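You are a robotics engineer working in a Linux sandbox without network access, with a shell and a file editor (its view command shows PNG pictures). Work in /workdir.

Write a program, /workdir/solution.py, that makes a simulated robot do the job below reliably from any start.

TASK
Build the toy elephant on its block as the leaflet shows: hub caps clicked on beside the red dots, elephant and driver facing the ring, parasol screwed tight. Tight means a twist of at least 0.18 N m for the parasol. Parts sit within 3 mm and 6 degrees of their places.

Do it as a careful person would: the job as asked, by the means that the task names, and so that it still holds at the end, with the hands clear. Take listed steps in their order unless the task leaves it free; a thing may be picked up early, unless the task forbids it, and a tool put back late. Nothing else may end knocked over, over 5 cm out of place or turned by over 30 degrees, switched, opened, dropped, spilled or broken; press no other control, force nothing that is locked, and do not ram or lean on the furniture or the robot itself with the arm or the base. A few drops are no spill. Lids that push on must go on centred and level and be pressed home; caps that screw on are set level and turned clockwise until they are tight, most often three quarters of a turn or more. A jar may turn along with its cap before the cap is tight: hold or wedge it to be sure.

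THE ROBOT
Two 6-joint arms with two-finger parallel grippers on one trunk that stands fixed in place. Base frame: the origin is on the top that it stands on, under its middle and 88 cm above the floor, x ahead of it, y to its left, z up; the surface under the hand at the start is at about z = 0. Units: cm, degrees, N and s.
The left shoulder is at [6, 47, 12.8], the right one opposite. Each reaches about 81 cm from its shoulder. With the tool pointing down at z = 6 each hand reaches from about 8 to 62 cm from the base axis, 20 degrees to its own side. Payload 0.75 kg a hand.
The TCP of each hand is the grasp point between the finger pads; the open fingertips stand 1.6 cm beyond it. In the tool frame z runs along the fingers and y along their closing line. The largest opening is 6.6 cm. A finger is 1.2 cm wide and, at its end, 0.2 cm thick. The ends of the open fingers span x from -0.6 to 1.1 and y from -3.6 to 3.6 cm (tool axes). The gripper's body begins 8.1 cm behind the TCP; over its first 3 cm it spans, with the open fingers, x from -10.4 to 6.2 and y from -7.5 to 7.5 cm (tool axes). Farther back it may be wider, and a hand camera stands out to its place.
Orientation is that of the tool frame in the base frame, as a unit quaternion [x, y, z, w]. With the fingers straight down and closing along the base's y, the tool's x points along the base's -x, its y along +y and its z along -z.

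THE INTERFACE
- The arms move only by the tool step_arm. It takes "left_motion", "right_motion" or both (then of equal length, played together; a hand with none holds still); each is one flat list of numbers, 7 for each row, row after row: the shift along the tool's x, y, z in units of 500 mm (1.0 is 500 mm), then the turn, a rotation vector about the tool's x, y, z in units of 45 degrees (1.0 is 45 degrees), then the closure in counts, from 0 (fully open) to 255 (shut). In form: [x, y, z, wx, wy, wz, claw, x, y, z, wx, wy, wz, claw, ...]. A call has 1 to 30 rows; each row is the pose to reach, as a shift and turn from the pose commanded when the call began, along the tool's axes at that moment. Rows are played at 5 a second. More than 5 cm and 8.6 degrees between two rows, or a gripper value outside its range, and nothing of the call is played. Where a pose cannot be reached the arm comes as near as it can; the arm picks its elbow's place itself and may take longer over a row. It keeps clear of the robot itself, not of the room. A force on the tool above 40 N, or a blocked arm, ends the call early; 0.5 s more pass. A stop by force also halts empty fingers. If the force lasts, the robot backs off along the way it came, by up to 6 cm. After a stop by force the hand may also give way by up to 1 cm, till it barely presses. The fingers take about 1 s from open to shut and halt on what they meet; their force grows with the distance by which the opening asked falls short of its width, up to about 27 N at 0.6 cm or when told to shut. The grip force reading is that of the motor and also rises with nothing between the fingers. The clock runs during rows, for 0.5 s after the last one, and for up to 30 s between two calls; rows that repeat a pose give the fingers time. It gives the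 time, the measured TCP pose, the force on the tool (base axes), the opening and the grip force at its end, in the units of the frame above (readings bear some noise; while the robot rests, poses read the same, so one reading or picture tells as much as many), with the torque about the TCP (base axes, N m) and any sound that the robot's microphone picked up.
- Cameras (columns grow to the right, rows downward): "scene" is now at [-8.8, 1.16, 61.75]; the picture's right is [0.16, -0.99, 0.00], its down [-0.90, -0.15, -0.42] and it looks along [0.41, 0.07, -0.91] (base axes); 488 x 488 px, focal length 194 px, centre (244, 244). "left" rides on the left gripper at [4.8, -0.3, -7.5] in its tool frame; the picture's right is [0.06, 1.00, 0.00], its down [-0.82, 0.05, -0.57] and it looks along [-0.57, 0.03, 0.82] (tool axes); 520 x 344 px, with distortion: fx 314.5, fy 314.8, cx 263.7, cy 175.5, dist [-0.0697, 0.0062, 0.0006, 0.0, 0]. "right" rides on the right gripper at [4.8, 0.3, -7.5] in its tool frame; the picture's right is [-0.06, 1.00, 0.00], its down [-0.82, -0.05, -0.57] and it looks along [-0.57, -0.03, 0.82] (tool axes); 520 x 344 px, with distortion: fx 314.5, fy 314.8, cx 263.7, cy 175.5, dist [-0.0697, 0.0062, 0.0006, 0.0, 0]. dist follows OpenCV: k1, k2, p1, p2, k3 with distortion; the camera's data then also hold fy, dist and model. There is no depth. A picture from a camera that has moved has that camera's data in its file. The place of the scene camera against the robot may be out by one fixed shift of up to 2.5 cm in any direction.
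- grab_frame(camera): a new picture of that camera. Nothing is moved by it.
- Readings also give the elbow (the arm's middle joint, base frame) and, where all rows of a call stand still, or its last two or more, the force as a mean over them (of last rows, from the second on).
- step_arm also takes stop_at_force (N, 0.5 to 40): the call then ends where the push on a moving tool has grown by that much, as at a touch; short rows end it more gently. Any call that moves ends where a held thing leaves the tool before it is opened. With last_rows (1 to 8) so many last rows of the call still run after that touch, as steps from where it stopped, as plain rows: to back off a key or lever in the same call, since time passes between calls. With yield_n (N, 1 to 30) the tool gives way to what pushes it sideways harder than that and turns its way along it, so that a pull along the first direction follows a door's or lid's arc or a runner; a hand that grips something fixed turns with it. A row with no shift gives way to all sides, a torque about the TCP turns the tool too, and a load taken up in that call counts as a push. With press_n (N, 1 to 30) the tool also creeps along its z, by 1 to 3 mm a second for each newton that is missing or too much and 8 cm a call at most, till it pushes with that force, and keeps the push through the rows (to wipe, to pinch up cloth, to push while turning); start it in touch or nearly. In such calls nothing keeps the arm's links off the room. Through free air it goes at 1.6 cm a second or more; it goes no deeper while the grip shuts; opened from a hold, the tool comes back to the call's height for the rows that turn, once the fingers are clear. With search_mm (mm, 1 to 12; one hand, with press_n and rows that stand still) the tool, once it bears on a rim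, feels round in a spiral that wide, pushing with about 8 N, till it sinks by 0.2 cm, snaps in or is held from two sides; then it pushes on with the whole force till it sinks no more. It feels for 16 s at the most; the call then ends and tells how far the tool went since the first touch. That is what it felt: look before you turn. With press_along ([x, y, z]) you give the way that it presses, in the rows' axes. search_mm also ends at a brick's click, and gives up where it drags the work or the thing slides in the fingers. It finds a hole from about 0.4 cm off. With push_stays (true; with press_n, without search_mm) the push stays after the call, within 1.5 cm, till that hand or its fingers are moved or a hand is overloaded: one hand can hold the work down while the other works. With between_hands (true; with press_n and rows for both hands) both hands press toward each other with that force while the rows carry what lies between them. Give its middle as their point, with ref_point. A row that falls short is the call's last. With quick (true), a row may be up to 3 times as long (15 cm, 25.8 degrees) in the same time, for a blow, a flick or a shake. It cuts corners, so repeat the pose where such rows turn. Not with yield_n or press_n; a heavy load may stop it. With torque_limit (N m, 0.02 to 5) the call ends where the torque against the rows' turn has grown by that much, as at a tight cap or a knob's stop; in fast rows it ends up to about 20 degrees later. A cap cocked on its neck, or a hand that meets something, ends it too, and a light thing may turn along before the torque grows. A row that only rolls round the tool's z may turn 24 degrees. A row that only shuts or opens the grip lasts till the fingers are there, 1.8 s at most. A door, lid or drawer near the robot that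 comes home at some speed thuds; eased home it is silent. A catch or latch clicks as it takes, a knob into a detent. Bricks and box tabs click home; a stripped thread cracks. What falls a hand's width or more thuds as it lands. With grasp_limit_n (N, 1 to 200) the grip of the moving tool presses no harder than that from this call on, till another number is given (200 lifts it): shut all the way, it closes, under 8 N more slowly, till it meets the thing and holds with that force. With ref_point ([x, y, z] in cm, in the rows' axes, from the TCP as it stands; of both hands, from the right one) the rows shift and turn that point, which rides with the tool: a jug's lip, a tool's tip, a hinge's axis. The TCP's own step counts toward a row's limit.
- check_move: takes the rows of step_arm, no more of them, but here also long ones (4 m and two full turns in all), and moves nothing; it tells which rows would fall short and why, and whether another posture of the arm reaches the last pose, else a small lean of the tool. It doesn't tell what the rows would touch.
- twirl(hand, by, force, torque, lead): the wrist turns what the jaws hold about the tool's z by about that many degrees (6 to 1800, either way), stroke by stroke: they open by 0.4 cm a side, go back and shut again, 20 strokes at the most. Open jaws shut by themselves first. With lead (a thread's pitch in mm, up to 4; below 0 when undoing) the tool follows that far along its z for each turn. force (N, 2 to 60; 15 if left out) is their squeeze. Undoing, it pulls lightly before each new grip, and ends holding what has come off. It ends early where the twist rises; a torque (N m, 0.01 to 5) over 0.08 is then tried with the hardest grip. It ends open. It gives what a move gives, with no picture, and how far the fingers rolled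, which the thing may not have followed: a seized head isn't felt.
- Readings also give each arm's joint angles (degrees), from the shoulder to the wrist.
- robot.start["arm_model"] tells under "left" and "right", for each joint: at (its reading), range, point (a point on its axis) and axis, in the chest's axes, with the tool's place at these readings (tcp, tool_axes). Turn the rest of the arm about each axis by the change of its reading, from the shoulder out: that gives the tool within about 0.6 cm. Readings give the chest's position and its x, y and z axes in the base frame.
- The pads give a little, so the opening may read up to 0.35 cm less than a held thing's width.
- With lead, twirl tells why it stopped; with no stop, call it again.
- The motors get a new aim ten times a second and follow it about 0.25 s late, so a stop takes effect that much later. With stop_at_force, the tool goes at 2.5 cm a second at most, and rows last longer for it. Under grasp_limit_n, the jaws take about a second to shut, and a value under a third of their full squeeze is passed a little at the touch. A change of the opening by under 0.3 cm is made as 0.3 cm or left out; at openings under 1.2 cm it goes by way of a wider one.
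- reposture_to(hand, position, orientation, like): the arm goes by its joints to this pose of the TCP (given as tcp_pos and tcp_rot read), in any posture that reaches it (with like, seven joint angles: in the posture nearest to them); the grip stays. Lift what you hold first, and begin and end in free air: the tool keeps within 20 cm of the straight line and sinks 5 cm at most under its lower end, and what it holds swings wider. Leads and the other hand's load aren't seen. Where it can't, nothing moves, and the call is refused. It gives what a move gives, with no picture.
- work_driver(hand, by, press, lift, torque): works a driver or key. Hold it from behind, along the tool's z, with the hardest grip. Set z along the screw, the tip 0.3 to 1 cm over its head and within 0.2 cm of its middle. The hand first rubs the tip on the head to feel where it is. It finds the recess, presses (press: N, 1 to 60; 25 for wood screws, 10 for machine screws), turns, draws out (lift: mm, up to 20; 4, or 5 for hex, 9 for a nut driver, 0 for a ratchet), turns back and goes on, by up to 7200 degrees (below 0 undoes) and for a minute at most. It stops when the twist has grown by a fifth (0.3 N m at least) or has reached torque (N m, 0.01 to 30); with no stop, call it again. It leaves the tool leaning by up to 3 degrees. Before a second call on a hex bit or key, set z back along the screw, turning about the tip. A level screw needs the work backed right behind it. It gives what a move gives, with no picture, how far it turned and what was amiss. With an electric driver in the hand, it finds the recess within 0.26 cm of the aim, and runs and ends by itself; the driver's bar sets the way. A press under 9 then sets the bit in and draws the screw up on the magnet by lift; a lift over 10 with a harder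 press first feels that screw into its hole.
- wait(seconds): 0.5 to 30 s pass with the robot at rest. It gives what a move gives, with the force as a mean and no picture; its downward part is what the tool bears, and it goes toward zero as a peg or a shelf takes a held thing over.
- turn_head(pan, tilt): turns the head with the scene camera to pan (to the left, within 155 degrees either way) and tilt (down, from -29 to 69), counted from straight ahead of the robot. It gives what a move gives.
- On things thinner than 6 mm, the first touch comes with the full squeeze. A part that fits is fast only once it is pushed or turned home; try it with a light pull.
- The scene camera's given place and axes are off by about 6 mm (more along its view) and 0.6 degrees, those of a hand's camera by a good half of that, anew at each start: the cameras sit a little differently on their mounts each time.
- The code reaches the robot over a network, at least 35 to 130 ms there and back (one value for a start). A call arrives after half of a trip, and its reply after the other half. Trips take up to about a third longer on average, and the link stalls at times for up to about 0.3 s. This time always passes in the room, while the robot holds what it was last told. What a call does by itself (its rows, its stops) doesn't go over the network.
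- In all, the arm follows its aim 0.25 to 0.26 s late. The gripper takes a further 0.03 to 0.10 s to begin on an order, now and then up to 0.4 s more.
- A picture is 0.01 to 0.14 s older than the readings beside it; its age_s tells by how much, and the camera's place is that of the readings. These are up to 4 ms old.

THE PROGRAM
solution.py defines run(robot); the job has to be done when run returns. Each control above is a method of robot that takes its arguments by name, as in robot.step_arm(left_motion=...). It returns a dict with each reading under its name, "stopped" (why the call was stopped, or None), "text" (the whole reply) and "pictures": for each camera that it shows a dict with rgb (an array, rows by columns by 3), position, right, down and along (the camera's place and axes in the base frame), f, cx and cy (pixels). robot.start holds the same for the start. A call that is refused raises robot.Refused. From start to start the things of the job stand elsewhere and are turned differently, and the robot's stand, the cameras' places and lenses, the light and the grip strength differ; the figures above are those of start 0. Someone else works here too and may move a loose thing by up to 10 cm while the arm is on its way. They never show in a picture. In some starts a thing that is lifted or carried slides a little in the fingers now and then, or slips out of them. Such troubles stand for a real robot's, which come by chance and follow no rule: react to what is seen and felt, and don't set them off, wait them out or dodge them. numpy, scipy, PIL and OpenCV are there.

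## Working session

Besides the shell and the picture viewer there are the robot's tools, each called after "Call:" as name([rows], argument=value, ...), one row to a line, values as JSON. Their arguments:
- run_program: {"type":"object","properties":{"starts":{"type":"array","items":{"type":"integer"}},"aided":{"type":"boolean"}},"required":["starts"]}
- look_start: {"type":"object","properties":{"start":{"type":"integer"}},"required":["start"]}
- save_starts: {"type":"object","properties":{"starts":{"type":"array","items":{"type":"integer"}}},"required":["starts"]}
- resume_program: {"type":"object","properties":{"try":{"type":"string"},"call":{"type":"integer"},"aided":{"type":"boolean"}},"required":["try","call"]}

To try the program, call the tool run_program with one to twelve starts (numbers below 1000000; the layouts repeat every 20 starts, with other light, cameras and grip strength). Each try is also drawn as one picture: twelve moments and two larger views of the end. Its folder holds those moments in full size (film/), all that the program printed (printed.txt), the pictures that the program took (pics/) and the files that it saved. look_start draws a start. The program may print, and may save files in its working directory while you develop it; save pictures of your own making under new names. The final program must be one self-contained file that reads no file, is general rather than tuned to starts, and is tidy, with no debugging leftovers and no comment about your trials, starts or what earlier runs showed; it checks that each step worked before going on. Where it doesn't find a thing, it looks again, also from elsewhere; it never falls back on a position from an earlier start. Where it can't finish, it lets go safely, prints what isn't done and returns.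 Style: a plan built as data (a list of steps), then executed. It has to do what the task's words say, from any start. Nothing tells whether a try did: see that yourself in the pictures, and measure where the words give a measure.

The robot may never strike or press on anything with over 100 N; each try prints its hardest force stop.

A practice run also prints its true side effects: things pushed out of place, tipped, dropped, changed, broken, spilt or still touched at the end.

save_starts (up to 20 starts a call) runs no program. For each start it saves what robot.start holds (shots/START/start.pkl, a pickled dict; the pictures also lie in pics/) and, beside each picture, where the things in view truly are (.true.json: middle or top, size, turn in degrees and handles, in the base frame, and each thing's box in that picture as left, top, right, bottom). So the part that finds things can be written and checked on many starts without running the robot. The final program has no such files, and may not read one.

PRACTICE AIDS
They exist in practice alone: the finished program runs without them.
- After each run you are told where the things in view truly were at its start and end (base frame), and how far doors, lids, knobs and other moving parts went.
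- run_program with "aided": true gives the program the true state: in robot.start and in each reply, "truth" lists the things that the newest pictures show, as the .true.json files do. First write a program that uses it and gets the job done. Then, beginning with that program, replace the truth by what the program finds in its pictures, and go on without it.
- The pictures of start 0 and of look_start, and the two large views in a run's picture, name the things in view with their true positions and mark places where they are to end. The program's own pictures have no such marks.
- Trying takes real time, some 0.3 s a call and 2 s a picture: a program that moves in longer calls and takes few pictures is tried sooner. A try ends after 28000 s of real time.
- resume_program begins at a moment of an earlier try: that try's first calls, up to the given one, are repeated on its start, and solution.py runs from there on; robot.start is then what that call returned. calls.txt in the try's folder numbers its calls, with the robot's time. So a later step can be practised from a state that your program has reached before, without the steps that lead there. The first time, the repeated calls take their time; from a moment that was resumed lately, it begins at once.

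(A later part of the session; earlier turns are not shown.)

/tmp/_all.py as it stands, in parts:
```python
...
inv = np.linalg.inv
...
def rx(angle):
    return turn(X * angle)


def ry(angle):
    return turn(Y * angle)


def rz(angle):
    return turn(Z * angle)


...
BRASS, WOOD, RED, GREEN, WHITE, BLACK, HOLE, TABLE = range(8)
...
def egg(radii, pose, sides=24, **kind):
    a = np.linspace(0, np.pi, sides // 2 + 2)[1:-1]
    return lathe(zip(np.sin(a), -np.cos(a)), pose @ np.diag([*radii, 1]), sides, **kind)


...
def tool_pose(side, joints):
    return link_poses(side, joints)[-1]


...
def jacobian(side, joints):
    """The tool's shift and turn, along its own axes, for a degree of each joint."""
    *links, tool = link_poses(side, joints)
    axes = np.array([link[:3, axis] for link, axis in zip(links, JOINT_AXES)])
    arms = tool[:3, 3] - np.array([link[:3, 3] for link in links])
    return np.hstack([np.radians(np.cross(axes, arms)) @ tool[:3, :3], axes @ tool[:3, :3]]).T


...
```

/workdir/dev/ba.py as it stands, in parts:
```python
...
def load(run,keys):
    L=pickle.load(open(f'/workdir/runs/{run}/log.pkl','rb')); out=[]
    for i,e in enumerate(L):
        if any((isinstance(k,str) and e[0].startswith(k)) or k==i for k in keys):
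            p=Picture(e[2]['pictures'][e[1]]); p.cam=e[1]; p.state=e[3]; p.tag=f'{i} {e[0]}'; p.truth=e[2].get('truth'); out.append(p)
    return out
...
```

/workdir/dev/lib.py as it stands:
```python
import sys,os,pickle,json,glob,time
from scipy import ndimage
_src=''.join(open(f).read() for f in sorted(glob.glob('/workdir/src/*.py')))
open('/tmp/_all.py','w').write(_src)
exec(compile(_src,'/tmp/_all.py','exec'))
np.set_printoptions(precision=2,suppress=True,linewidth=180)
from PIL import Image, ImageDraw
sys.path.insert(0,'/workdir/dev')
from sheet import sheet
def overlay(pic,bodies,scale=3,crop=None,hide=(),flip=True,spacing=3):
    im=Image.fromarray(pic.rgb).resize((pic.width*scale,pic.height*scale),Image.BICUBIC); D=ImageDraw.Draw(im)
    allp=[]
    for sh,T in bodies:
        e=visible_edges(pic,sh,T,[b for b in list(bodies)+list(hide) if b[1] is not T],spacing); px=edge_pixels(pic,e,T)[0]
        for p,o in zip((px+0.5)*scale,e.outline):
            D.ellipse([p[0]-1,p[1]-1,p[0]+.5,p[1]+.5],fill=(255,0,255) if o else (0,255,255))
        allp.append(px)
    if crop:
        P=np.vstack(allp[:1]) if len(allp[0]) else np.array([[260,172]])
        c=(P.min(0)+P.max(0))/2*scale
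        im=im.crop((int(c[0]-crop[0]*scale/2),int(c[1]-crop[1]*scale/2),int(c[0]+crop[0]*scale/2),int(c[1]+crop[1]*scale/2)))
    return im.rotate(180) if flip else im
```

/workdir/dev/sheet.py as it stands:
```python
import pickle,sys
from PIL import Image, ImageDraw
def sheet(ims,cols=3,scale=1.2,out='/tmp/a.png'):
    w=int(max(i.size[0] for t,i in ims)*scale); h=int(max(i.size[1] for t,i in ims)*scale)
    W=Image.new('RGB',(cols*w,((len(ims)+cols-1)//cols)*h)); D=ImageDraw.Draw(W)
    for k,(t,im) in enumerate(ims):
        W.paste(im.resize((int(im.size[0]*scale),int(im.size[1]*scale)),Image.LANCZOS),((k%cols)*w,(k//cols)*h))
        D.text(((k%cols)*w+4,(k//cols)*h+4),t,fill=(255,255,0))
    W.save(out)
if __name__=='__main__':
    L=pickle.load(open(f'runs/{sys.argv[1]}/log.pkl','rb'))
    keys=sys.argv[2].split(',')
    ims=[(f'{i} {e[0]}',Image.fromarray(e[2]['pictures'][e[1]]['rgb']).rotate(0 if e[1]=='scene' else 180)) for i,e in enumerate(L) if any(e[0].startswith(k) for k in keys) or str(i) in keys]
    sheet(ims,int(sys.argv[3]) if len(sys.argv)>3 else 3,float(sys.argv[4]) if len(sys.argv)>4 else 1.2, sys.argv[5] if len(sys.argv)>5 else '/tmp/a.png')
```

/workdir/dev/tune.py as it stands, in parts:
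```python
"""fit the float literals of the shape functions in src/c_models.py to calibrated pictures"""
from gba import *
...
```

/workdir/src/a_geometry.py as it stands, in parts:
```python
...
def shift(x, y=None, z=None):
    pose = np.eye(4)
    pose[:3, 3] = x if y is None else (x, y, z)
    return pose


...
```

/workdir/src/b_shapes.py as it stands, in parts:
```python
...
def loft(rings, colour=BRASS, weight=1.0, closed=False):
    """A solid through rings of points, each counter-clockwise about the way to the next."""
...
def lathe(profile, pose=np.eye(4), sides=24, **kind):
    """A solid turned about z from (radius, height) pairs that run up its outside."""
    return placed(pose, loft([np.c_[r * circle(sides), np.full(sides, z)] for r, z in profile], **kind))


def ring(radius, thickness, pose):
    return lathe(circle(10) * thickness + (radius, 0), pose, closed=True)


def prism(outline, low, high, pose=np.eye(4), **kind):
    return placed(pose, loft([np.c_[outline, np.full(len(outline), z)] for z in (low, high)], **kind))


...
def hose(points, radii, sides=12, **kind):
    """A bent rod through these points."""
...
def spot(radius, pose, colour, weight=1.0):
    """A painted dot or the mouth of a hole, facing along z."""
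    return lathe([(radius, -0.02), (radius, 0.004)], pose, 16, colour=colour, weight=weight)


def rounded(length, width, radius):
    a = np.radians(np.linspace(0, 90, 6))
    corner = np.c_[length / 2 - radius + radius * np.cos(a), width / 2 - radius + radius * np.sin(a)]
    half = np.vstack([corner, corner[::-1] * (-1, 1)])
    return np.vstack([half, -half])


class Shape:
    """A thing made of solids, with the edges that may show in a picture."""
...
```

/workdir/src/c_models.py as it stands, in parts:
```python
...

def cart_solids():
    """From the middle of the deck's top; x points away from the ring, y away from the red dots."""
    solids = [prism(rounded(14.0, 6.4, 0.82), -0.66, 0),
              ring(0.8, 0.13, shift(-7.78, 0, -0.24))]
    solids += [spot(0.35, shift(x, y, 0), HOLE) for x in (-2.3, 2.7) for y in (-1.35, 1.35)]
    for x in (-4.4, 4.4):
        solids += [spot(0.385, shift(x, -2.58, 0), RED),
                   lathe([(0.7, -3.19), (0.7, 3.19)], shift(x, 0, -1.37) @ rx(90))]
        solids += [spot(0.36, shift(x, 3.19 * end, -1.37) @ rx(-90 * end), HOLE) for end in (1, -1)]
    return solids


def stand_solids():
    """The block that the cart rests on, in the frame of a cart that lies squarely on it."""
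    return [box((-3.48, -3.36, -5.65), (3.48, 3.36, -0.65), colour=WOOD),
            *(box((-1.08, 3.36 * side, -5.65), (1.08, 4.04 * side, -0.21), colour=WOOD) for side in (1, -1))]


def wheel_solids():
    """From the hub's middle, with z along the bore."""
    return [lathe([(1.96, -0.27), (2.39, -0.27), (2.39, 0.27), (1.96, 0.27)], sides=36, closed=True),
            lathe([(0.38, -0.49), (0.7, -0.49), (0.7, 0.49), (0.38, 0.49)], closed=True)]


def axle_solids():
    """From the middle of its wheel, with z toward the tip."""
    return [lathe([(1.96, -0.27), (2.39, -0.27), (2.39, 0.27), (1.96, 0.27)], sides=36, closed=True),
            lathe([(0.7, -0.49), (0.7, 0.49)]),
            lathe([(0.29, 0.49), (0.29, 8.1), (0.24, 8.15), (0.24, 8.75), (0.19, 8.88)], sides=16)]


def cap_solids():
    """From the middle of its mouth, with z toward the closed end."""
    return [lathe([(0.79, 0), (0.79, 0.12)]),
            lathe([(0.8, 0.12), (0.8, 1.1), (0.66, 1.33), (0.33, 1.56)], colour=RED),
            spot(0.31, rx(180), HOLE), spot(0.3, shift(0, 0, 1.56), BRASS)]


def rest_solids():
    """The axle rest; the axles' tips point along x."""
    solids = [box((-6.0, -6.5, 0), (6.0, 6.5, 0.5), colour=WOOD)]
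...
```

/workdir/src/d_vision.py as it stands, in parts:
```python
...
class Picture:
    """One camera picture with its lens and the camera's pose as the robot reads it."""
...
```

View /tmp/a.png

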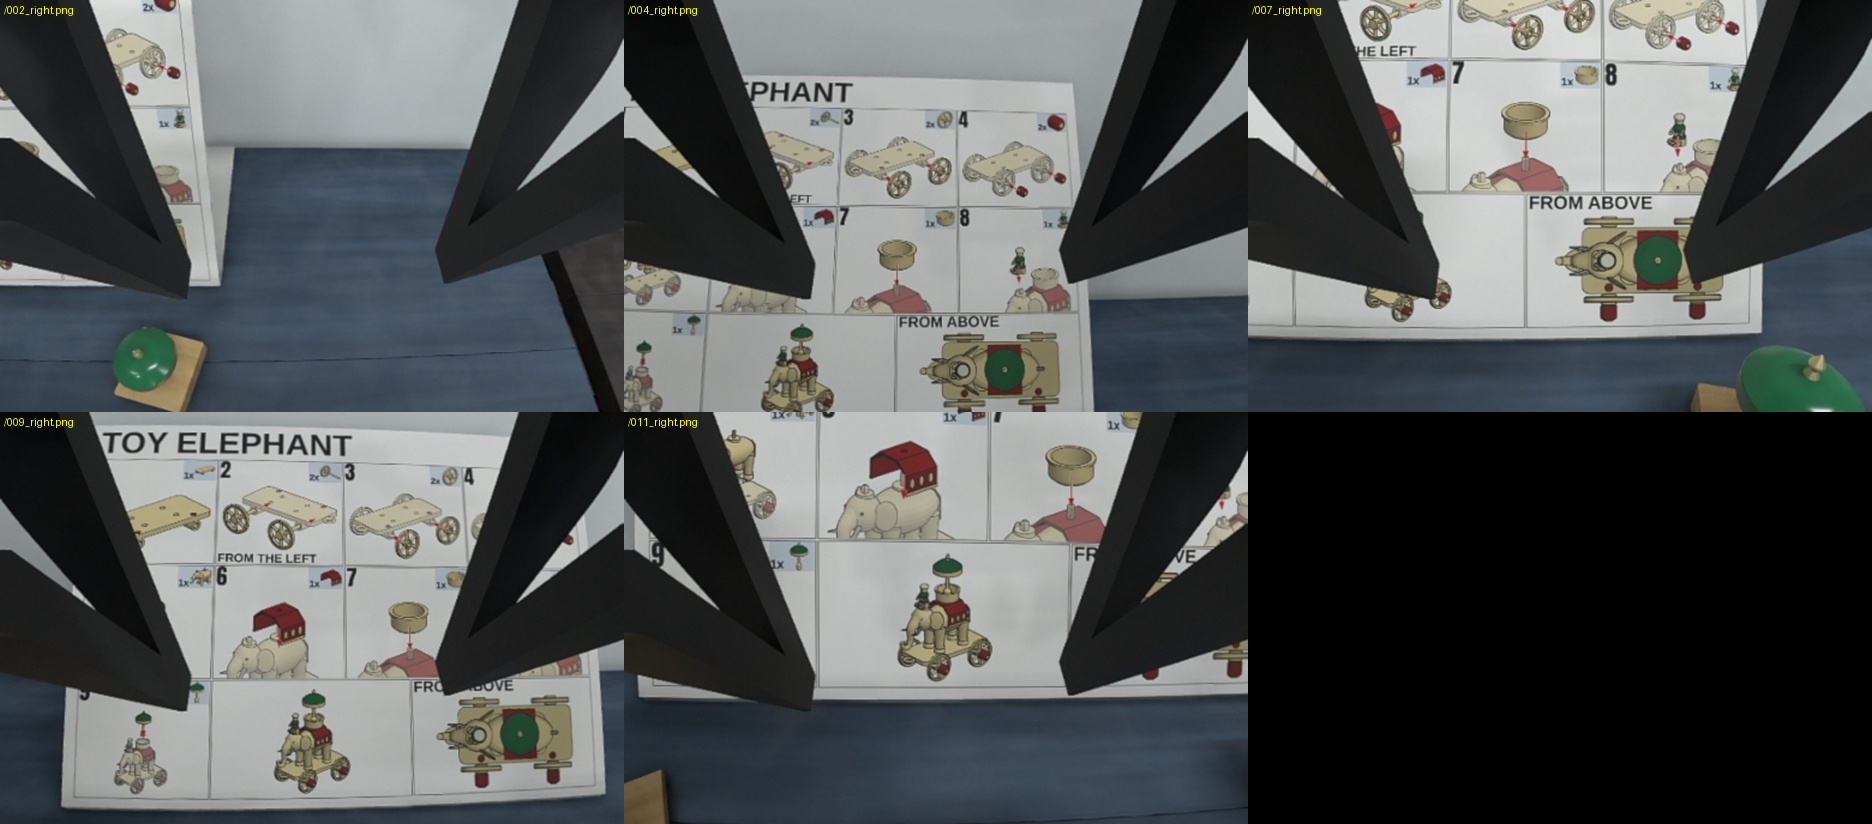

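```bash
cd /workdir; cat dev/fric.py | head -12; python3 - <<'E'
import sys; sys.path.insert(0,'dev')
from lib import *
for r in ('007_start1','007_start21'):
    rec=pickle.load(open(f'runs/{r}/rec.pkl','rb'))
    A=[];B=[]
    for t,qc,qr,qq,F,M in rec:
        T=tool_pose('right',qr); J=jacobian('right',qr)
        w=np.r_[T[:3,:3].T@F*0.01*57.3, T[:3,:3].T@M]
        A.append(qr-qc); B.append(J.T@w)
    A=np.array(A);B=np.array(B)
    for half in (slice(0,70),slice(70,140)):
        out=[]
        for j in range(6):
            k,c=np.polyfit(A[half,j],B[half,j],1); res=(B[half,j]-c)/k-A[half,j]
            out.append(f'j{j+1} k={k:.2f} zero={-c/k:.2f} sd={res.std():.2f}/{A[half,j].std():.2f}')
        print(r,' | '.join(out))
for s in range(20):
    d={}
    for f in glob.glob(f'shots/{s}/pics/*.true.json'):
        for t in json.load(open(f))['things']: d[t['name']]=t
    print(s,' '.join(f"{n.split()[-1] if n!='parasol block' else 'hold'}({d[n]['centre'][0]:.0f},{d[n]['centre'][1]:.0f},{d[n]['yaw']:.0f})" for n in ['toy cart','toy elephant leaflet','axle rest','wheel rack','brass elephant','red saddle','round seat','elephant driver','parasol'] if n in d))
E
```

```text
import pickle,numpy as np
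from scipy.optimize import least_squares
np.set_printoptions(precision=3,suppress=True,linewidth=170)
from PIL import Image, ImageDraw
W=Image.new('RGB',(1500,1080),'white'); D=ImageDraw.Draw(W)
for ri,run in enumerate(('007_start1','007_start21')):
    rec=pickle.load(open(f'runs/{run}/rec.pkl','rb'))
    for part in (rec[:70],rec[70:]):
        t=np.array([r[0] for r in part]); c=np.array([r[1] for r in part]); q=np.array([r[2] for r in part])
        print(run,'dt',np.median(np.diff(t)),c.mean(0))
        for j in range(6):
            def sim(p):
007_start1 j1 k=1.13 zero=0.17 sd=0.34/0.11 | j2 k=0.53 zero=0.31 sd=1.67/0.55 | j3 k=7.33 zero=0.04 sd=0.23/0.23 | j4 k=0.06 zero=-0.69 sd=2.52/0.22 | j5 k=0.05 zero=11.92 sd=27.45/0.18 | j6 k=0.03 zero=1.03 sd=1.75/0.26
007_start1 j1 k=1.12 zero=0.18 sd=0.35/0.09 | j2 k=0.68 zero=0.94 sd=2.26/0.62 | j3 k=5.56 zero=0.09 sd=0.43/0.28 | j4 k=0.28 zero=-0.53 sd=0.49/0.24 | j5 k=0.43 zero=0.43 sd=4.34/0.22 | j6 k=0.07 zero=0.28 sd=0.35/0.22
007_start21 j1 k=2.48 zero=0.12 sd=0.15/0.10 | j2 k=0.34 zero=-0.11 sd=2.15/0.60 | j3 k=7.70 zero=0.07 sd=0.15/0.24 | j4 k=0.19 zero=-0.63 sd=0.66/0.17 | j5 k=0.36 zero=1.49 sd=3.66/0.20 | j6 k=0.09 zero=0.47 sd=0.55/0.22
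007_start21 j1 k=1.35 zero=0.09 sd=0.31/0.09 | j2 k=0.20 zero=0.30 sd=7.15/0.62 | j3 k=5.85 zero=0.06 sd=0.43/0.22 | j4 k=0.13 zero=-0.43 sd=1.03/0.22 | j5 k=1.36 zero=0.06 sd=1.38/0.24 | j6 k=0.05 zero=0.42 sd=0.54/0.22
0 cart(22,3,-90) leaflet(49,4,-90) rest(16,25,-114) rack(12,-17,-115) elephant(33,20,-12) saddle(20,44,-163) seat(19,12,6) driver(27,-4,125) parasol(28,-27,-165)
1 rest(27,17,-59) elephant(36,36,103) saddle(21,34,-173) seat(12,30,162) driver(23,-8,-107) parasol(32,-19,-104)
2 cart(37,-2,-90) leaflet(64,-9,-88) rest(36,17,-88) rack(26,-22,-56) elephant(54,29,-76) saddle(17,5,25) seat(19,36,179) driver(40,-13,145) parasol(42,-28,-101)
3 cart(32,3,-90) leaflet(56,9,-90) rest(27,19,-90) rack(17,-14,-70) elephant(40,16,2) saddle(30,34,0) seat(4,15,-113) driver(36,-12,102) parasol(25,-31,17)
4 cart(37,-2,-90) leaflet(65,-0,-90) rest(31,19,-89) rack(29,-20,-65) elephant(47,15,158) saddle(24,1,126) seat(11,12,105) driver(48,-14,49) parasol(55,-34,-137)
5 cart(37,-2,-90) leaflet(64,-1,-89) rest(18,5,-78) rack(20,-16,-65) elephant(46,24,-176) saddle(31,8,123) seat(35,35,149) driver(36,-20,-110) parasol(44,-38,-167)
6 cart(22,-2,-90) leaflet(50,2,-90) rest(17,15,-87) rack(14,-18,-86) elephant(33,22,-176) saddle(29,38,-75) seat(6,21,146) driver(30,-15,-49) parasol(34,-39,81)
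7 rest(27,24,-87) elephant(41,24,-16) saddle(41,42,-21) seat(13,24,-31) driver(36,-7,49) parasol(27,-29,164)
8 cart(32,3,-90) leaflet(60,6,-90) rest(17,18,-79) rack(25,-12,-56) elephant(41,16,159) saddle(24,40,-154) seat(42,35,-135) driver(46,-13,107) parasol(27,-30,-137)
9 cart(22,-7,-90) leaflet(49,-7,-90) rest(14,14,-92) rack(20,-21,-90) elephant(30,6,-20) saddle(36,24,19) seat(21,33,-107) driver(36,-16,27) parasol(34,-26,36)
10 cart(37,-2,-90) leaflet(65,-0,-90) rest(30,20,-85) rack(25,-15,-84) elephant(43,15,178) saddle(35,38,44) seat(14,19,59) driver(50,-3,87) parasol(40,-12,148)
11 cart(22,-2,-90) leaflet(48,-6,-88) rest(16,15,-66) rack(14,-16,-63) elephant(30,14,-2) saddle(16,34,-12) seat(42,22,-170) driver(33,-16,78) parasol(22,-38,-23)
12 cart(32,-7,-90) leaflet(54,1,-90) rest(21,6,-80) rack(24,-22,-82) elephant(38,15,0) saddle(30,28,-1) seat(38,34,3) driver(35,-14,-12) parasol(31,-38,-88)
13 cart(27,-2,-90) leaflet(54,-5,-88) rest(13,16,-86) elephant(34,16,-11) saddle(32,37,110) seat(17,29,-115) driver(38,2,83) parasol(35,-18,33)
14 cart(37,-2,-90) leaflet(64,-4,-90) rest(32,20,-93) rack(20,-14,-91) elephant(47,12,-4) saddle(40,35,113) seat(26,2,-142) driver(48,-17,-95) parasol(39,-39,167)
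15 cart(37,-2,-90) leaflet(63,-2,-89) rest(25,18,-117) rack(33,-17,-110) elephant(47,17,-174) saddle(19,34,-144) seat(34,35,-125) driver(47,-9,9) parasol(42,-40,-70)
16 cart(37,-2,-90) leaflet(60,-1,-87) rest(26,17,-96) rack(19,-14,-116) elephant(44,15,-175) saddle(32,38,41) seat(35,29,0) driver(33,-16,-85) parasol(38,-33,178)
17 cart(22,-7,-90) leaflet(50,-8,-90) rest(18,12,-68) rack(16,-20,-100) elephant(31,16,2) saddle(2,13,-95) seat(38,25,0) driver(32,-21,-162) parasol(37,-40,-145)
18 cart(27,3,-90) leaflet(54,-1,-92) rest(14,23,-127) elephant(36,20,-15) saddle(26,41,72) seat(48,32,115) driver(40,-10,93) parasol(24,-34,62)
19 cart(27,-2,-90) leaflet(55,-3,-89) rest(10,16,-84) rack(12,-15,-73) elephant(36,17,24) saddle(35,35,-180) seat(17,29,15) driver(39,-2,47) parasol(20,-34,158)
```

```bash
cd /workdir; python3 - <<'E'
import pickle
d=pickle.load(open('/tmp/shape.pkl','rb'))
for n in 'cart stand wheel axle cap rest rack holder elephant saddle seat driver parasol'.split():
    print(n,' '.join(f'{k.split("_")[1]}>{v:.2f}' for k,v in d.items() if k.startswith(n+'_')))
E
cp /tmp/shape.pkl dev/shape0.pkl; python3 - <<'E'
import sys; sys.path.insert(0,'/workdir/dev')
from lib import *
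L=pickle.load(open('runs/004_start1/log.pkl','rb'))
ims=[]
for i,box in [(19,None),(21,None),(22,None),(26,None),(27,None),(32,None),(12,None),(14,None),(41,None),(46,None),(50,None),(52,None)]:
    im=Image.fromarray(L[i][2]['pictures'][L[i][1]]['rgb']).rotate(180).crop((160,75,360,275)).resize((500,500),Image.LANCZOS); ims.append((f'{i} '+L[i][0],im))
sheet(ims,4,0.9)
E
```

```text
cart 14.0>14.03 6.4>6.43 0.82>0.81 0.66>0.65 0.8>0.79 0.13>0.14 7.78>7.74 0.24>0.24 0.35>0.35 2.3>2.33 2.7>2.70 1.35>1.36 4.4>4.43 0.385>0.39 2.58>2.59 0.7>0.73 3.19>3.17 1.37>1.35 0.36>0.34
stand 3.48>3.49 3.36>3.36 5.65>5.62 0.65>0.64 1.08>1.08 4.04>4.05 0.21>0.22
wheel 1.96>1.93 0.27>0.22 2.39>2.40 0.38>0.42 0.49>0.50 0.7>0.70
axle 1.96>1.99 0.27>0.31 2.39>2.32 0.7>0.69 0.49>0.50 0.29>0.27 8.1>8.11 0.24>0.20 8.15>8.13 8.75>8.77 0.19>0.16 8.88>8.85
cap 0.79>0.79 0.12>0.05 0.8>0.79 1.1>1.11 0.66>0.69 1.33>1.27 0.33>0.25 1.56>1.53 0.31>0.25 0.3>0.29
rest 6.0>6.00 6.5>6.50 0.5>0.50 3.4>3.41 1.5>1.50 0.34>0.40 3.5>3.49 0.89>0.89 3.15>3.13
rack 5.5>5.49 7.0>7.00 0.5>0.50 1.83>1.80 6.45>6.47 4.18>4.19 2.0>1.90 4.38>4.38 6.41>6.44 2.01>2.03 2.15>2.11 4.3>4.30 0.7>0.70 2.1>2.10 1.1>1.10 2.45>2.45 3.4>3.40
holder 3.0>3.00 2.0>2.00 0.7>0.78
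elephant 2.1>2.06 2.45>2.47 4.3>4.27 0.02>0.02 5.5>5.49 1.68>1.70 1.77>1.76 1.87>1.85 5.05>5.03 6.55>6.54 1.13>1.14 7.45>7.40 7.88>7.82 0.28>0.16 9.35>9.27 0.87>0.87 7.93>7.90 8.4>8.40 4.86>4.83 0.25>0.25 9.1>9.08 6.1>6.11 6.44>6.42 7.4>7.45 5.38>5.37 7.55>7.59 4.01>4.02 7.68>7.74 2.51>2.59 8.47>8.45 2.17>2.12 2.5>2.35 9.4>9.44 3.19>3.21 1.02>1.04 0.78>0.78 0.6>0.62 0.46>0.49 0.38>0.32 0.34>0.30 0.3>0.35 4.13>4.15 6.15>6.15 4.85>4.85 5.23>5.20 4.9>4.81 2.9>2.85 0.16>0.10 0.17>0.14 0.22>0.23 1.63>1.64 1.19>1.18 0.2>0.21 3.95>3.92 2.11>2.16 6.31>6.32 31.0>32.10 6.03>6.09 0.92>0.94 5.46>5.52 6.77>6.88 1.17>1.23 4.7>4.77 7.8>7.81 1.16>1.31 4.71>4.63 0.26>0.23 0.21>0.15 0.06>0.13 2.501>2.50 0.86>0.87 0.4>0.46 0.74>0.76 0.75>0.75 0.83>0.85 0.91>0.90 0.72>0.72 1.25>1.24 0.82>0.82 2.96>2.94 1.01>1.03 4.65>4.65 1.35>1.36 0.24>0.22 0.5>0.44 0.29>0.30 0.41>0.42
saddle 2.8>2.80 3.2>2.92 2.6>2.62 1.2>1.04 1.3>1.15 1.4>1.39 0.2>0.23 1.32>1.29 2.0>2.01 0.36>0.34
seat 0.35>0.34 1.8>1.68 1.85>1.82 1.7>1.70 2.08>2.12 1.75>1.90 2.0>1.91 1.68>1.72 1.62>1.69 0.25>0.32
driver 0.82>0.83 0.88>0.90 0.81>0.84 0.58>0.57 1.45>1.34 0.73>0.76 2.12>2.17 0.72>0.72 2.35>2.31 0.53>0.52 2.58>2.57 0.3>0.30 2.72>2.72 0.52>0.53 0.47>0.56 3.15>3.09 0.7>0.70 0.39>0.40 3.57>3.55 0.5>0.62 0.68>0.69 0.4>0.45 1.22>1.21 0.66>0.74 0.49>0.51 1.35>1.24 0.31>0.39 0.46>0.43 0.25>0.24 0.28>0.14 0.29>0.21 0.15>0.03 0.71>0.75 2.3>2.20 0.69>0.61 0.9>0.89 1.65>1.61 1.25>1.25 0.41>0.37 1.95>1.71 0.18>0.17 0.19>0.11 0.17>0.09 0.61>0.60 0.93>0.88 1.71>1.67 1.26>1.24 0.24>0.31 1.72>1.71
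parasol 0.6>0.61 1.4>1.37 0.29>0.30 1.8>1.78 4.8>4.78 2.33>2.42 5.65>5.62 2.36>2.41 2.0>1.99 6.1>6.05 1.3>1.33 6.55>6.49 0.35>0.31 6.75>6.76 0.2>0.26 0.3>0.33 7.1>7.25 0.03>0.06 7.8>7.86
```

View /tmp/a.png

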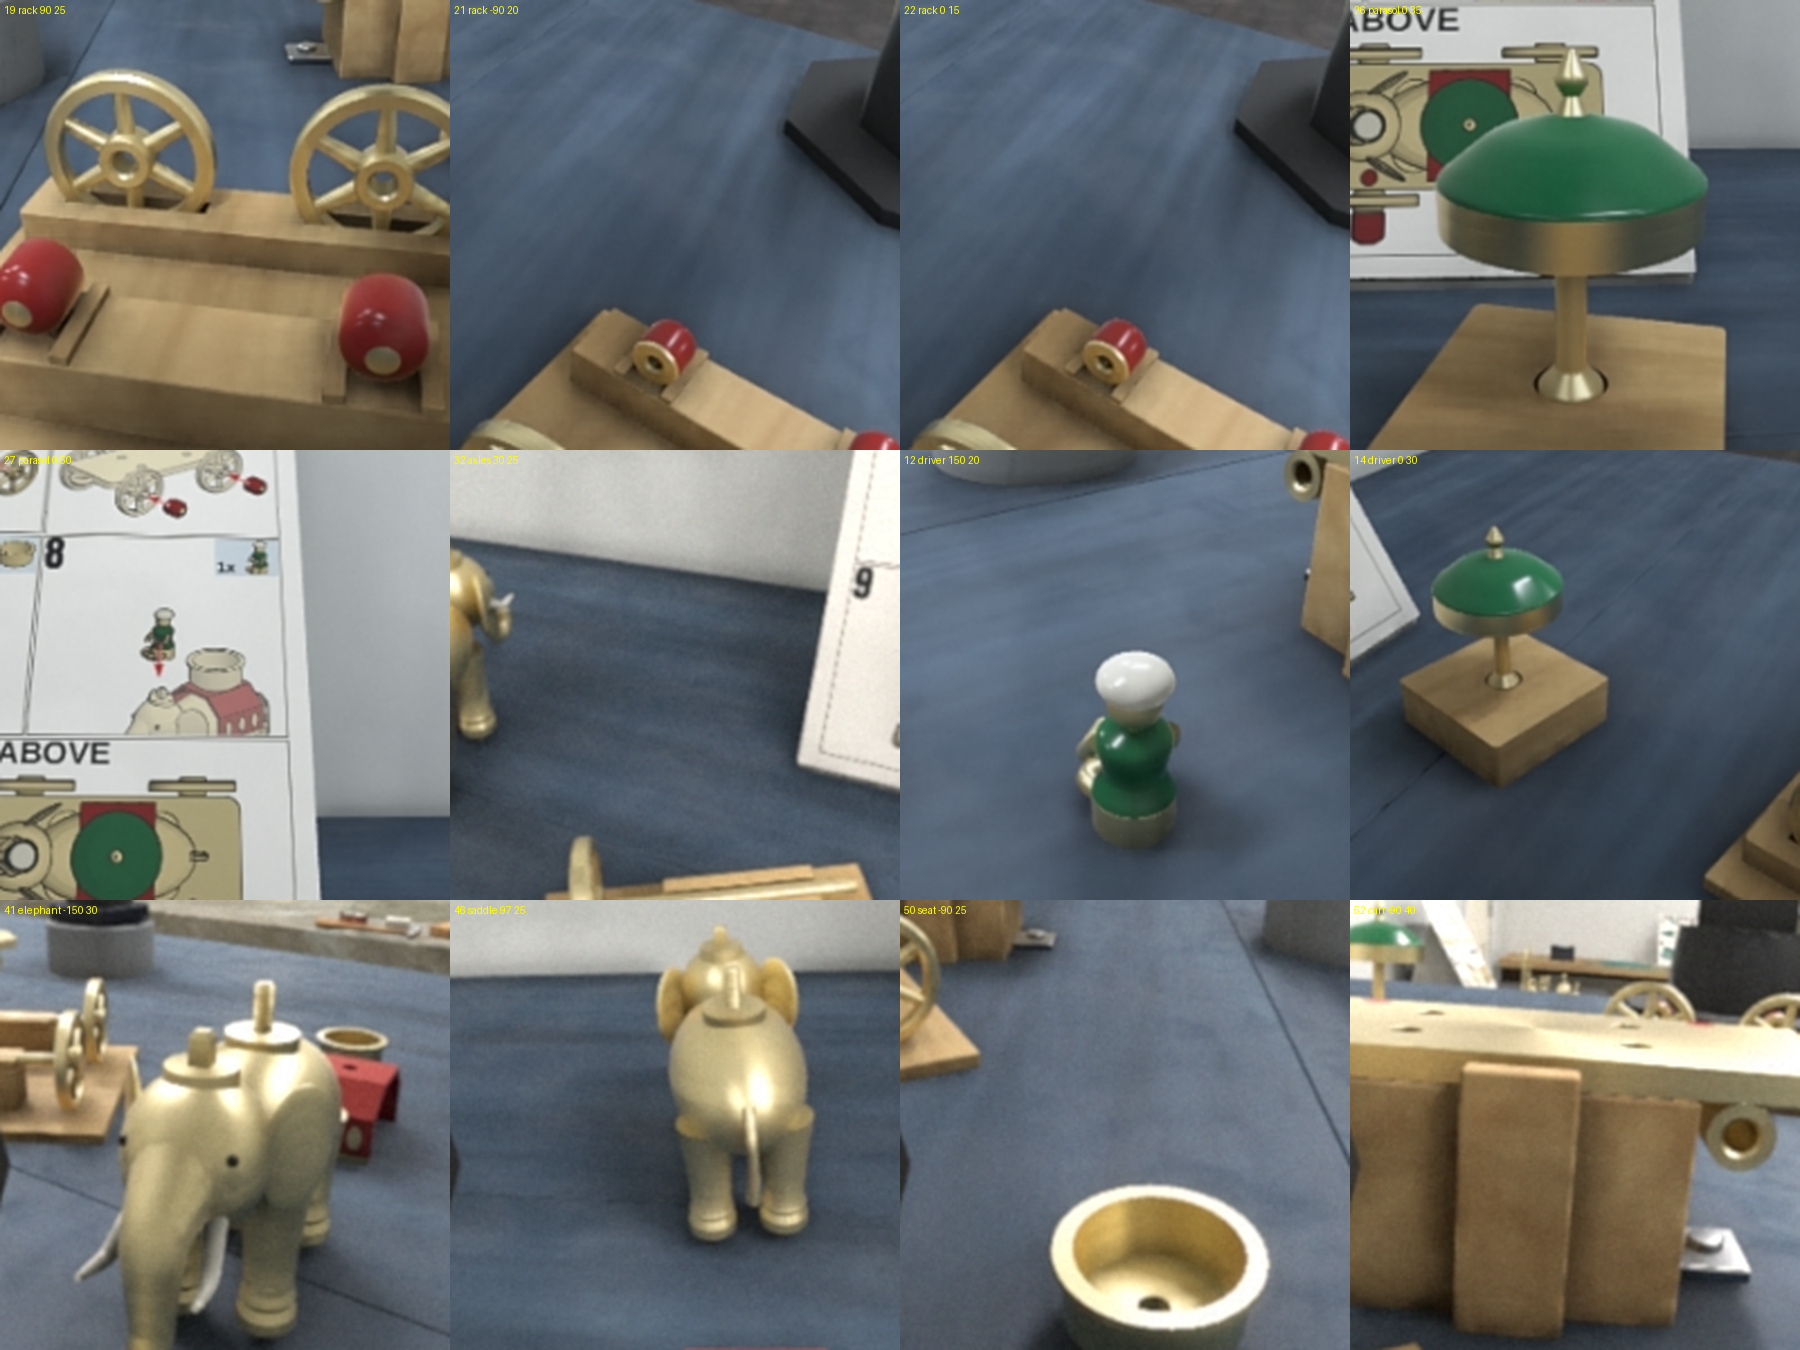

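```bash
cd /workdir; python3 - <<'E'
t=open('src/c_models.py').read()
head=t[:t.index('def cart_solids')]
body='''def cart_solids():
    """From the middle of the deck's top; x points away from the ring, y away from the red dots."""
    solids = [prism(rounded(14.0, 6.4, 0.8), -0.65, 0), ring(0.79, 0.14, shift(-7.74, 0, -0.24))]
    solids += [spot(0.35, shift(x, y, 0), HOLE) for x in (-2.31, 2.69) for y in (-1.35, 1.35)]
    for x in (-4.42, 4.42):
        solids += [spot(0.39, shift(x, -2.58, 0), RED),
                   lathe([(0.72, -3.18), (0.72, 3.18)], shift(x, 0, -1.35) @ rx(90))]
        solids += [spot(0.34, shift(x, 3.18 * end, -1.35) @ rx(-90 * end), HOLE) for end in (1, -1)]
    return solids


def stand_solids():
    """The block that the cart rests on, in the frame of a cart that lies squarely on it."""
    return [box((-3.49, -3.36, -5.63), (3.49, 3.36, -0.65), colour=WOOD),
            *(box((-1.08, 3.36 * side, -5.63), (1.08, 4.05 * side, -0.22), colour=WOOD) for side in (1, -1))]


def wheel_solids():
    """From the hub's middle, with z along the bore."""
    return [lathe([(1.95, -0.26), (2.38, -0.26), (2.38, 0.26), (1.95, 0.26)], sides=36, closed=True),
            lathe([(0.41, -0.5), (0.7, -0.5), (0.7, 0.5), (0.41, 0.5)], closed=True)]


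def axle_solids():
    """From the middle of its wheel, with z toward the tip."""
    return [wheel_solids()[0], lathe([(0.7, -0.5), (0.7, 0.5)]),
            lathe([(0.29, 0.5), (0.29, 8.05), (0.22, 8.15), (0.22, 8.75), (0.17, 8.87)], sides=16)]


def cap_solids():
    """From the middle of its mouth, with z toward the closed end."""
    return [lathe([(0.79, 0), (0.79, 0.08)]),
            lathe([(0.8, 0.08), (0.8, 1.05), (0.72, 1.24), (0.55, 1.4), (0.29, 1.53)], colour=RED),
            spot(0.29, rx(180), HOLE), spot(0.28, shift(0, 0, 1.53), BRASS)]


def rest_solids():
    """The axle rest; the axles' tips point along x."""
    solids = [box((-6.0, -6.5, 0), (6.0, 6.5, 0.5), colour=WOOD)]
    for y in (-3.4, 3.4):
        solids += [box((-1.5, y + 0.38 * side, 0.5), (3.5, y + 0.89 * side, 3.14), colour=WOOD) for side in (1, -1)]
    return solids


def rack_solids():
    """The wheel rack; x points from the caps to the wheels."""
    return [box((-5.5, -7.0, 0), (5.5, 7.0, 0.5), colour=WOOD),
            box((1.8, -6.45, 0.5), (4.2, 6.45, 1.9), colour=WOOD),
            box((-4.38, -6.45, 0.5), (-2.02, 6.45, 2.12), colour=WOOD),
            *(box((-4.3, y + 0.85 * side, 2.12), (-2.1, y + 1.1 * side, 2.35), colour=WOOD, weight=0)
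              for y in (-3.4, 3.4) for side in (1, -1))]


def holder_solids():
    """The parasol's block."""
    return [box((-3.0, -3.0, 0), (3.0, 3.0, 2.0), colour=WOOD), spot(0.73, shift(0, 0, 2.0), HOLE)]


def leaflet_solids():
    """The leaning leaflet; it faces along -x."""
    return [prism([(-9.65, 0), (9.65, 0), (9.0, 26.5)], -21.0, 21.0, rx(90), colour=WHITE)]


def elephant_solids():
    """From the soles' level under the post; x points to the tail."""
    solids = [egg((2.06, 2.47, 4.27), shift(0.02, 0, 5.49) @ ry(90), 32),
              egg((1.7, 1.76, 1.85), shift(-5.03, 0, 6.54) @ ry(90)),
              lathe([(1.14, 7.4), (1.14, 7.83)]), lathe([(0.27, 7.83), (0.27, 9.35)], sides=12),
              lathe([(0.87, 7.9), (0.87, 8.4)], shift(-4.83, 0, 0)),
              box((-4.83 - 0.25, -0.25, 8.4), (-4.83 + 0.25, 0.25, 9.08)),
              hose([(-6.11, 0, 6.42), (-7.45, 0, 5.37), (-7.59, 0, 4.02), (-7.74, 0, 2.59), (-8.45, 0, 2.12),
                    (-9.08, 0, 2.35), (-9.44, 0, 3.21)], (1.04, 0.78, 0.62, 0.49, 0.38, 0.34, 0.31), weight=0.5),
              hose([(4.15, 0, 6.15), (4.85, 0, 5.2), (4.81, 0, 2.85)], (0.16, 0.17, 0.22), weight=0.3)]
    for side in (1, -1):
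        solids += [egg((1.64, 1.18, 0.2), shift(-3.92, 2.16 * side, 6.32) @ rz(32.0 * side) @ ry(90) @ rx(90),
                       weight=0.5),
                   hose([(-6.09, 0.94 * side, 5.52), (-6.88, 1.23 * side, 4.77), (-7.81, 1.31 * side, 4.63)],
                        (0.24, 0.19, 0.08), colour=WHITE, weight=0.3)]
        for x in (-2.5, 2.5):
            solids += [lathe([(0.87, 0), (0.87, 0.46), (0.78, 0.72), (0.83, 0.9), (0.72, 1.24), (0.82, 2.94),
                              (1.03, 4.65)], shift(x, 1.35 * side, 0), 16),
                       lathe([(0.24, -0.5), (0.29, -0.41), (0.29, 0)], shift(x, 1.35 * side, 0), 12)]
    return solids


def saddle_solids():
    """From the lower end of its hole; the flaps hang down on either side of x."""
    half = np.array([(2.8, -2.93, 2.6, -2.93), (2.8, -1.04, 2.6, -1.15), (1.39, 0.23, 1.3, 0)])
    rings = [[(-2.0, v, w), (2.0, v, w), (2.0, y, z), (-2.0, y, z)]
             for y, z, v, w in np.vstack([half, half[::-1] * (-1, 1, -1, 1)])]
    return [loft(rings, RED), spot(0.34, shift(0, 0, 0.23), HOLE),
            *(box((-2.0, 2.6 * side, -3.2), (2.0, 2.8 * side, -2.93), weight=0.5) for side in (1, -1))]


def seat_solids():
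    """From the middle of its underside."""
    return [lathe([(0.34, 0), (1.76, 0), (1.84, 1.65), (2.08, 1.75), (2.08, 1.97), (1.7, 1.97), (1.66, 0.3),
                   (0.34, 0.3)], sides=36, closed=True)]


def driver_solids():
    """From the middle of its underside; it faces along -x."""
    return [lathe([(0.83, 0), (0.83, 0.9)]),
            lathe([(0.82, 0.9), (0.61, 1.26), (0.59, 1.5), (0.75, 2.12), (0.72, 2.31), (0.52, 2.57), (0.3, 2.72)],
                  colour=GREEN),
            egg((0.52, 0.52, 0.54), shift(0, 0, 3.1), 16),
            egg((0.7, 0.7, 0.4), shift(0, 0, 3.55), colour=WHITE),
            hose([(-0.55, -0.68, 0.44), (-1.15, -0.66, 0.48), (-1.28, -0.33, 0.45), (-1.28, 0.33, 0.45),
                  (-1.15, 0.66, 0.48), (-0.55, 0.68, 0.44)], [0.26] * 6, weight=0.7),
            *(hose([(-0.05, 0.74 * side, 2.22), (-0.6, 0.89 * side, 1.64), (-1.24, 0.33 * side, 1.72)], [0.17] * 3,
                   weight=0.7) for side in (1, -1))]


def parasol_solids():
    """From the mouth of its sleeve."""
    return [lathe([(0.6, 0), (0.6, 1.37), (0.3, 1.78), (0.3, 4.78)], sides=16),
            lathe([(2.4, 4.78), (2.4, 5.62)], sides=36),
            lathe([(2.4, 5.62), (1.99, 6.05), (1.33, 6.49), (0.31, 6.76)], sides=36, colour=GREEN),
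            lathe([(0.24, 6.76), (0.3, 7.25), (0.05, 7.85)], sides=12, weight=0.3)]
'''
open('src/c_models.py','w').write(head+body)
E
cat > /tmp/l.py <<'E'
import sys; sys.path.insert(0,'/workdir/dev')
from lib import *
ims=[]
sh=Shape(*leaflet_solids())
for s in (0,2,9,12):
    st=pickle.load(open(f'shots/{s}/start.pkl','rb'))
    tr={t['name']:t for t in json.load(open(f'shots/{s}/pics/000_scene.true.json'))['things']}
    t=tr['toy elephant leaflet']; print(t)
    p=Picture(st['pictures']['scene']); T=shift(*t['centre'][:2],0)@rz(t['yaw']+90)
    ims.append((str(s),overlay(p,[(sh,inv(p.read_pose)@T)],3,(240,200),flip=False)))
L=pickle.load(open('runs/004_start1/log.pkl','rb'))
for i in (39,51): ims.append((str(i),Image.fromarray(L[i][2]['pictures'][L[i][1]]['rgb']).rotate(180).resize((720,476))))
sheet(ims,3,0.85)
E
python3 /tmp/l.py; python3 -c "
import pickle
L=pickle.load(open('/workdir/runs/004_start1/log.pkl','rb')); print([(i,e[0],e[1]) for i,e in enumerate(L)])"
```

```text
{'name': 'toy elephant leaflet', 'centre': [48.7, 3.6, 13.3], 'size': [42.0, 19.3, 26.5], 'yaw': -90.0, 'tilt': 0, 'foot_top_z': [0.0, 26.5], 'box': [202, 92, 337, 203]}
{'name': 'toy elephant leaflet', 'centre': [63.7, -9.0, 13.3], 'size': [42.0, 19.3, 26.5], 'yaw': -88.0, 'tilt': 0, 'foot_top_z': [0.0, 26.5], 'box': [214, 155, 318, 231]}
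{'name': 'toy elephant leaflet', 'centre': [49.0, -7.0, 13.3], 'size': [42.0, 19.3, 26.5], 'yaw': -90.0, 'tilt': 0, 'foot_top_z': [0.0, 26.5], 'box': [207, 109, 345, 208]}
{'name': 'toy elephant leaflet', 'centre': [53.7, 0.9, 13.3], 'size': [42.0, 19.3, 26.5], 'yaw': -90.0, 'tilt': 0, 'foot_top_z': [0.0, 26.5], 'box': [171, 126, 288, 214]}
[(0, 'cart 0 -35', 'right'), (1, 'cart 0 0', 'right'), (2, 'cart 90 0', 'right'), (3, 'cart 90 25', 'right'), (4, 'cart 90 40', 'right'), (5, 'cart 150 0', 'right'), (6, 'cart 45 25', 'right'), (7, 'cart 0 25', 'right'), (8, 'driver 0 -35', 'right'), (9, 'driver 0 0', 'right'), (10, 'driver 90 0', 'right'), (11, 'driver 90 30', 'right'), (12, 'driver 150 20', 'right'), (13, 'driver -60 20', 'right'), (14, 'driver 0 30', 'right'), (15, 'driver -90 30', 'right'), (16, 'rack 0 -35', 'right'), (17, 'rack 0 0', 'right'), (18, 'rack 90 0', 'right'), (19, 'rack 90 25', 'right'), (20, 'rack 150 20', 'right'), (21, 'rack -90 20', 'right'), (22, 'rack 0 15', 'right'), (23, 'parasol 0 -35', 'right'), (24, 'parasol 0 0', 'right'), (25, 'parasol 90 35', 'right'), (26, 'parasol 0 35', 'right'), (27, 'parasol 0 50', 'right'), (28, 'axles 0 -35', 'left'), (29, 'axles 0 0', 'left'), (30, 'axles -60 0', 'left'), (31, 'axles -60 25', 'left'), (32, 'axles 30 25', 'left'), (33, 'axles -150 15', 'left'), (34, 'elephant 13 -35', 'left'), (35, 'elephant 13 0', 'left'), (36, 'elephant 13 40', 'left'), (37, 'elephant 103 0', 'left'), (38, 'elephant 103 40', 'left'), (39, 'elephant -77 0', 'left'), (40, 'elephant -77 40', 'left'), (41, 'elephant -150 30', 'left'), (42, 'elephant 60 20', 'left'), (43, 'saddle 7 -35', 'left'), (44, 'saddle 7 0', 'left'), (45, 'saddle 7 30', 'left'), (46, 'saddle 97 25', 'left'), (47, 'saddle -45 10', 'left'), (48, 'seat -45 -35',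 'left'), (49, 'seat -45 0', 'left'), (50, 'seat -90 25', 'left'), (51, 'cart -90 25', 'left'), (52, 'cart -90 40', 'left'), (53, 'cart -50 30', 'left')]
```

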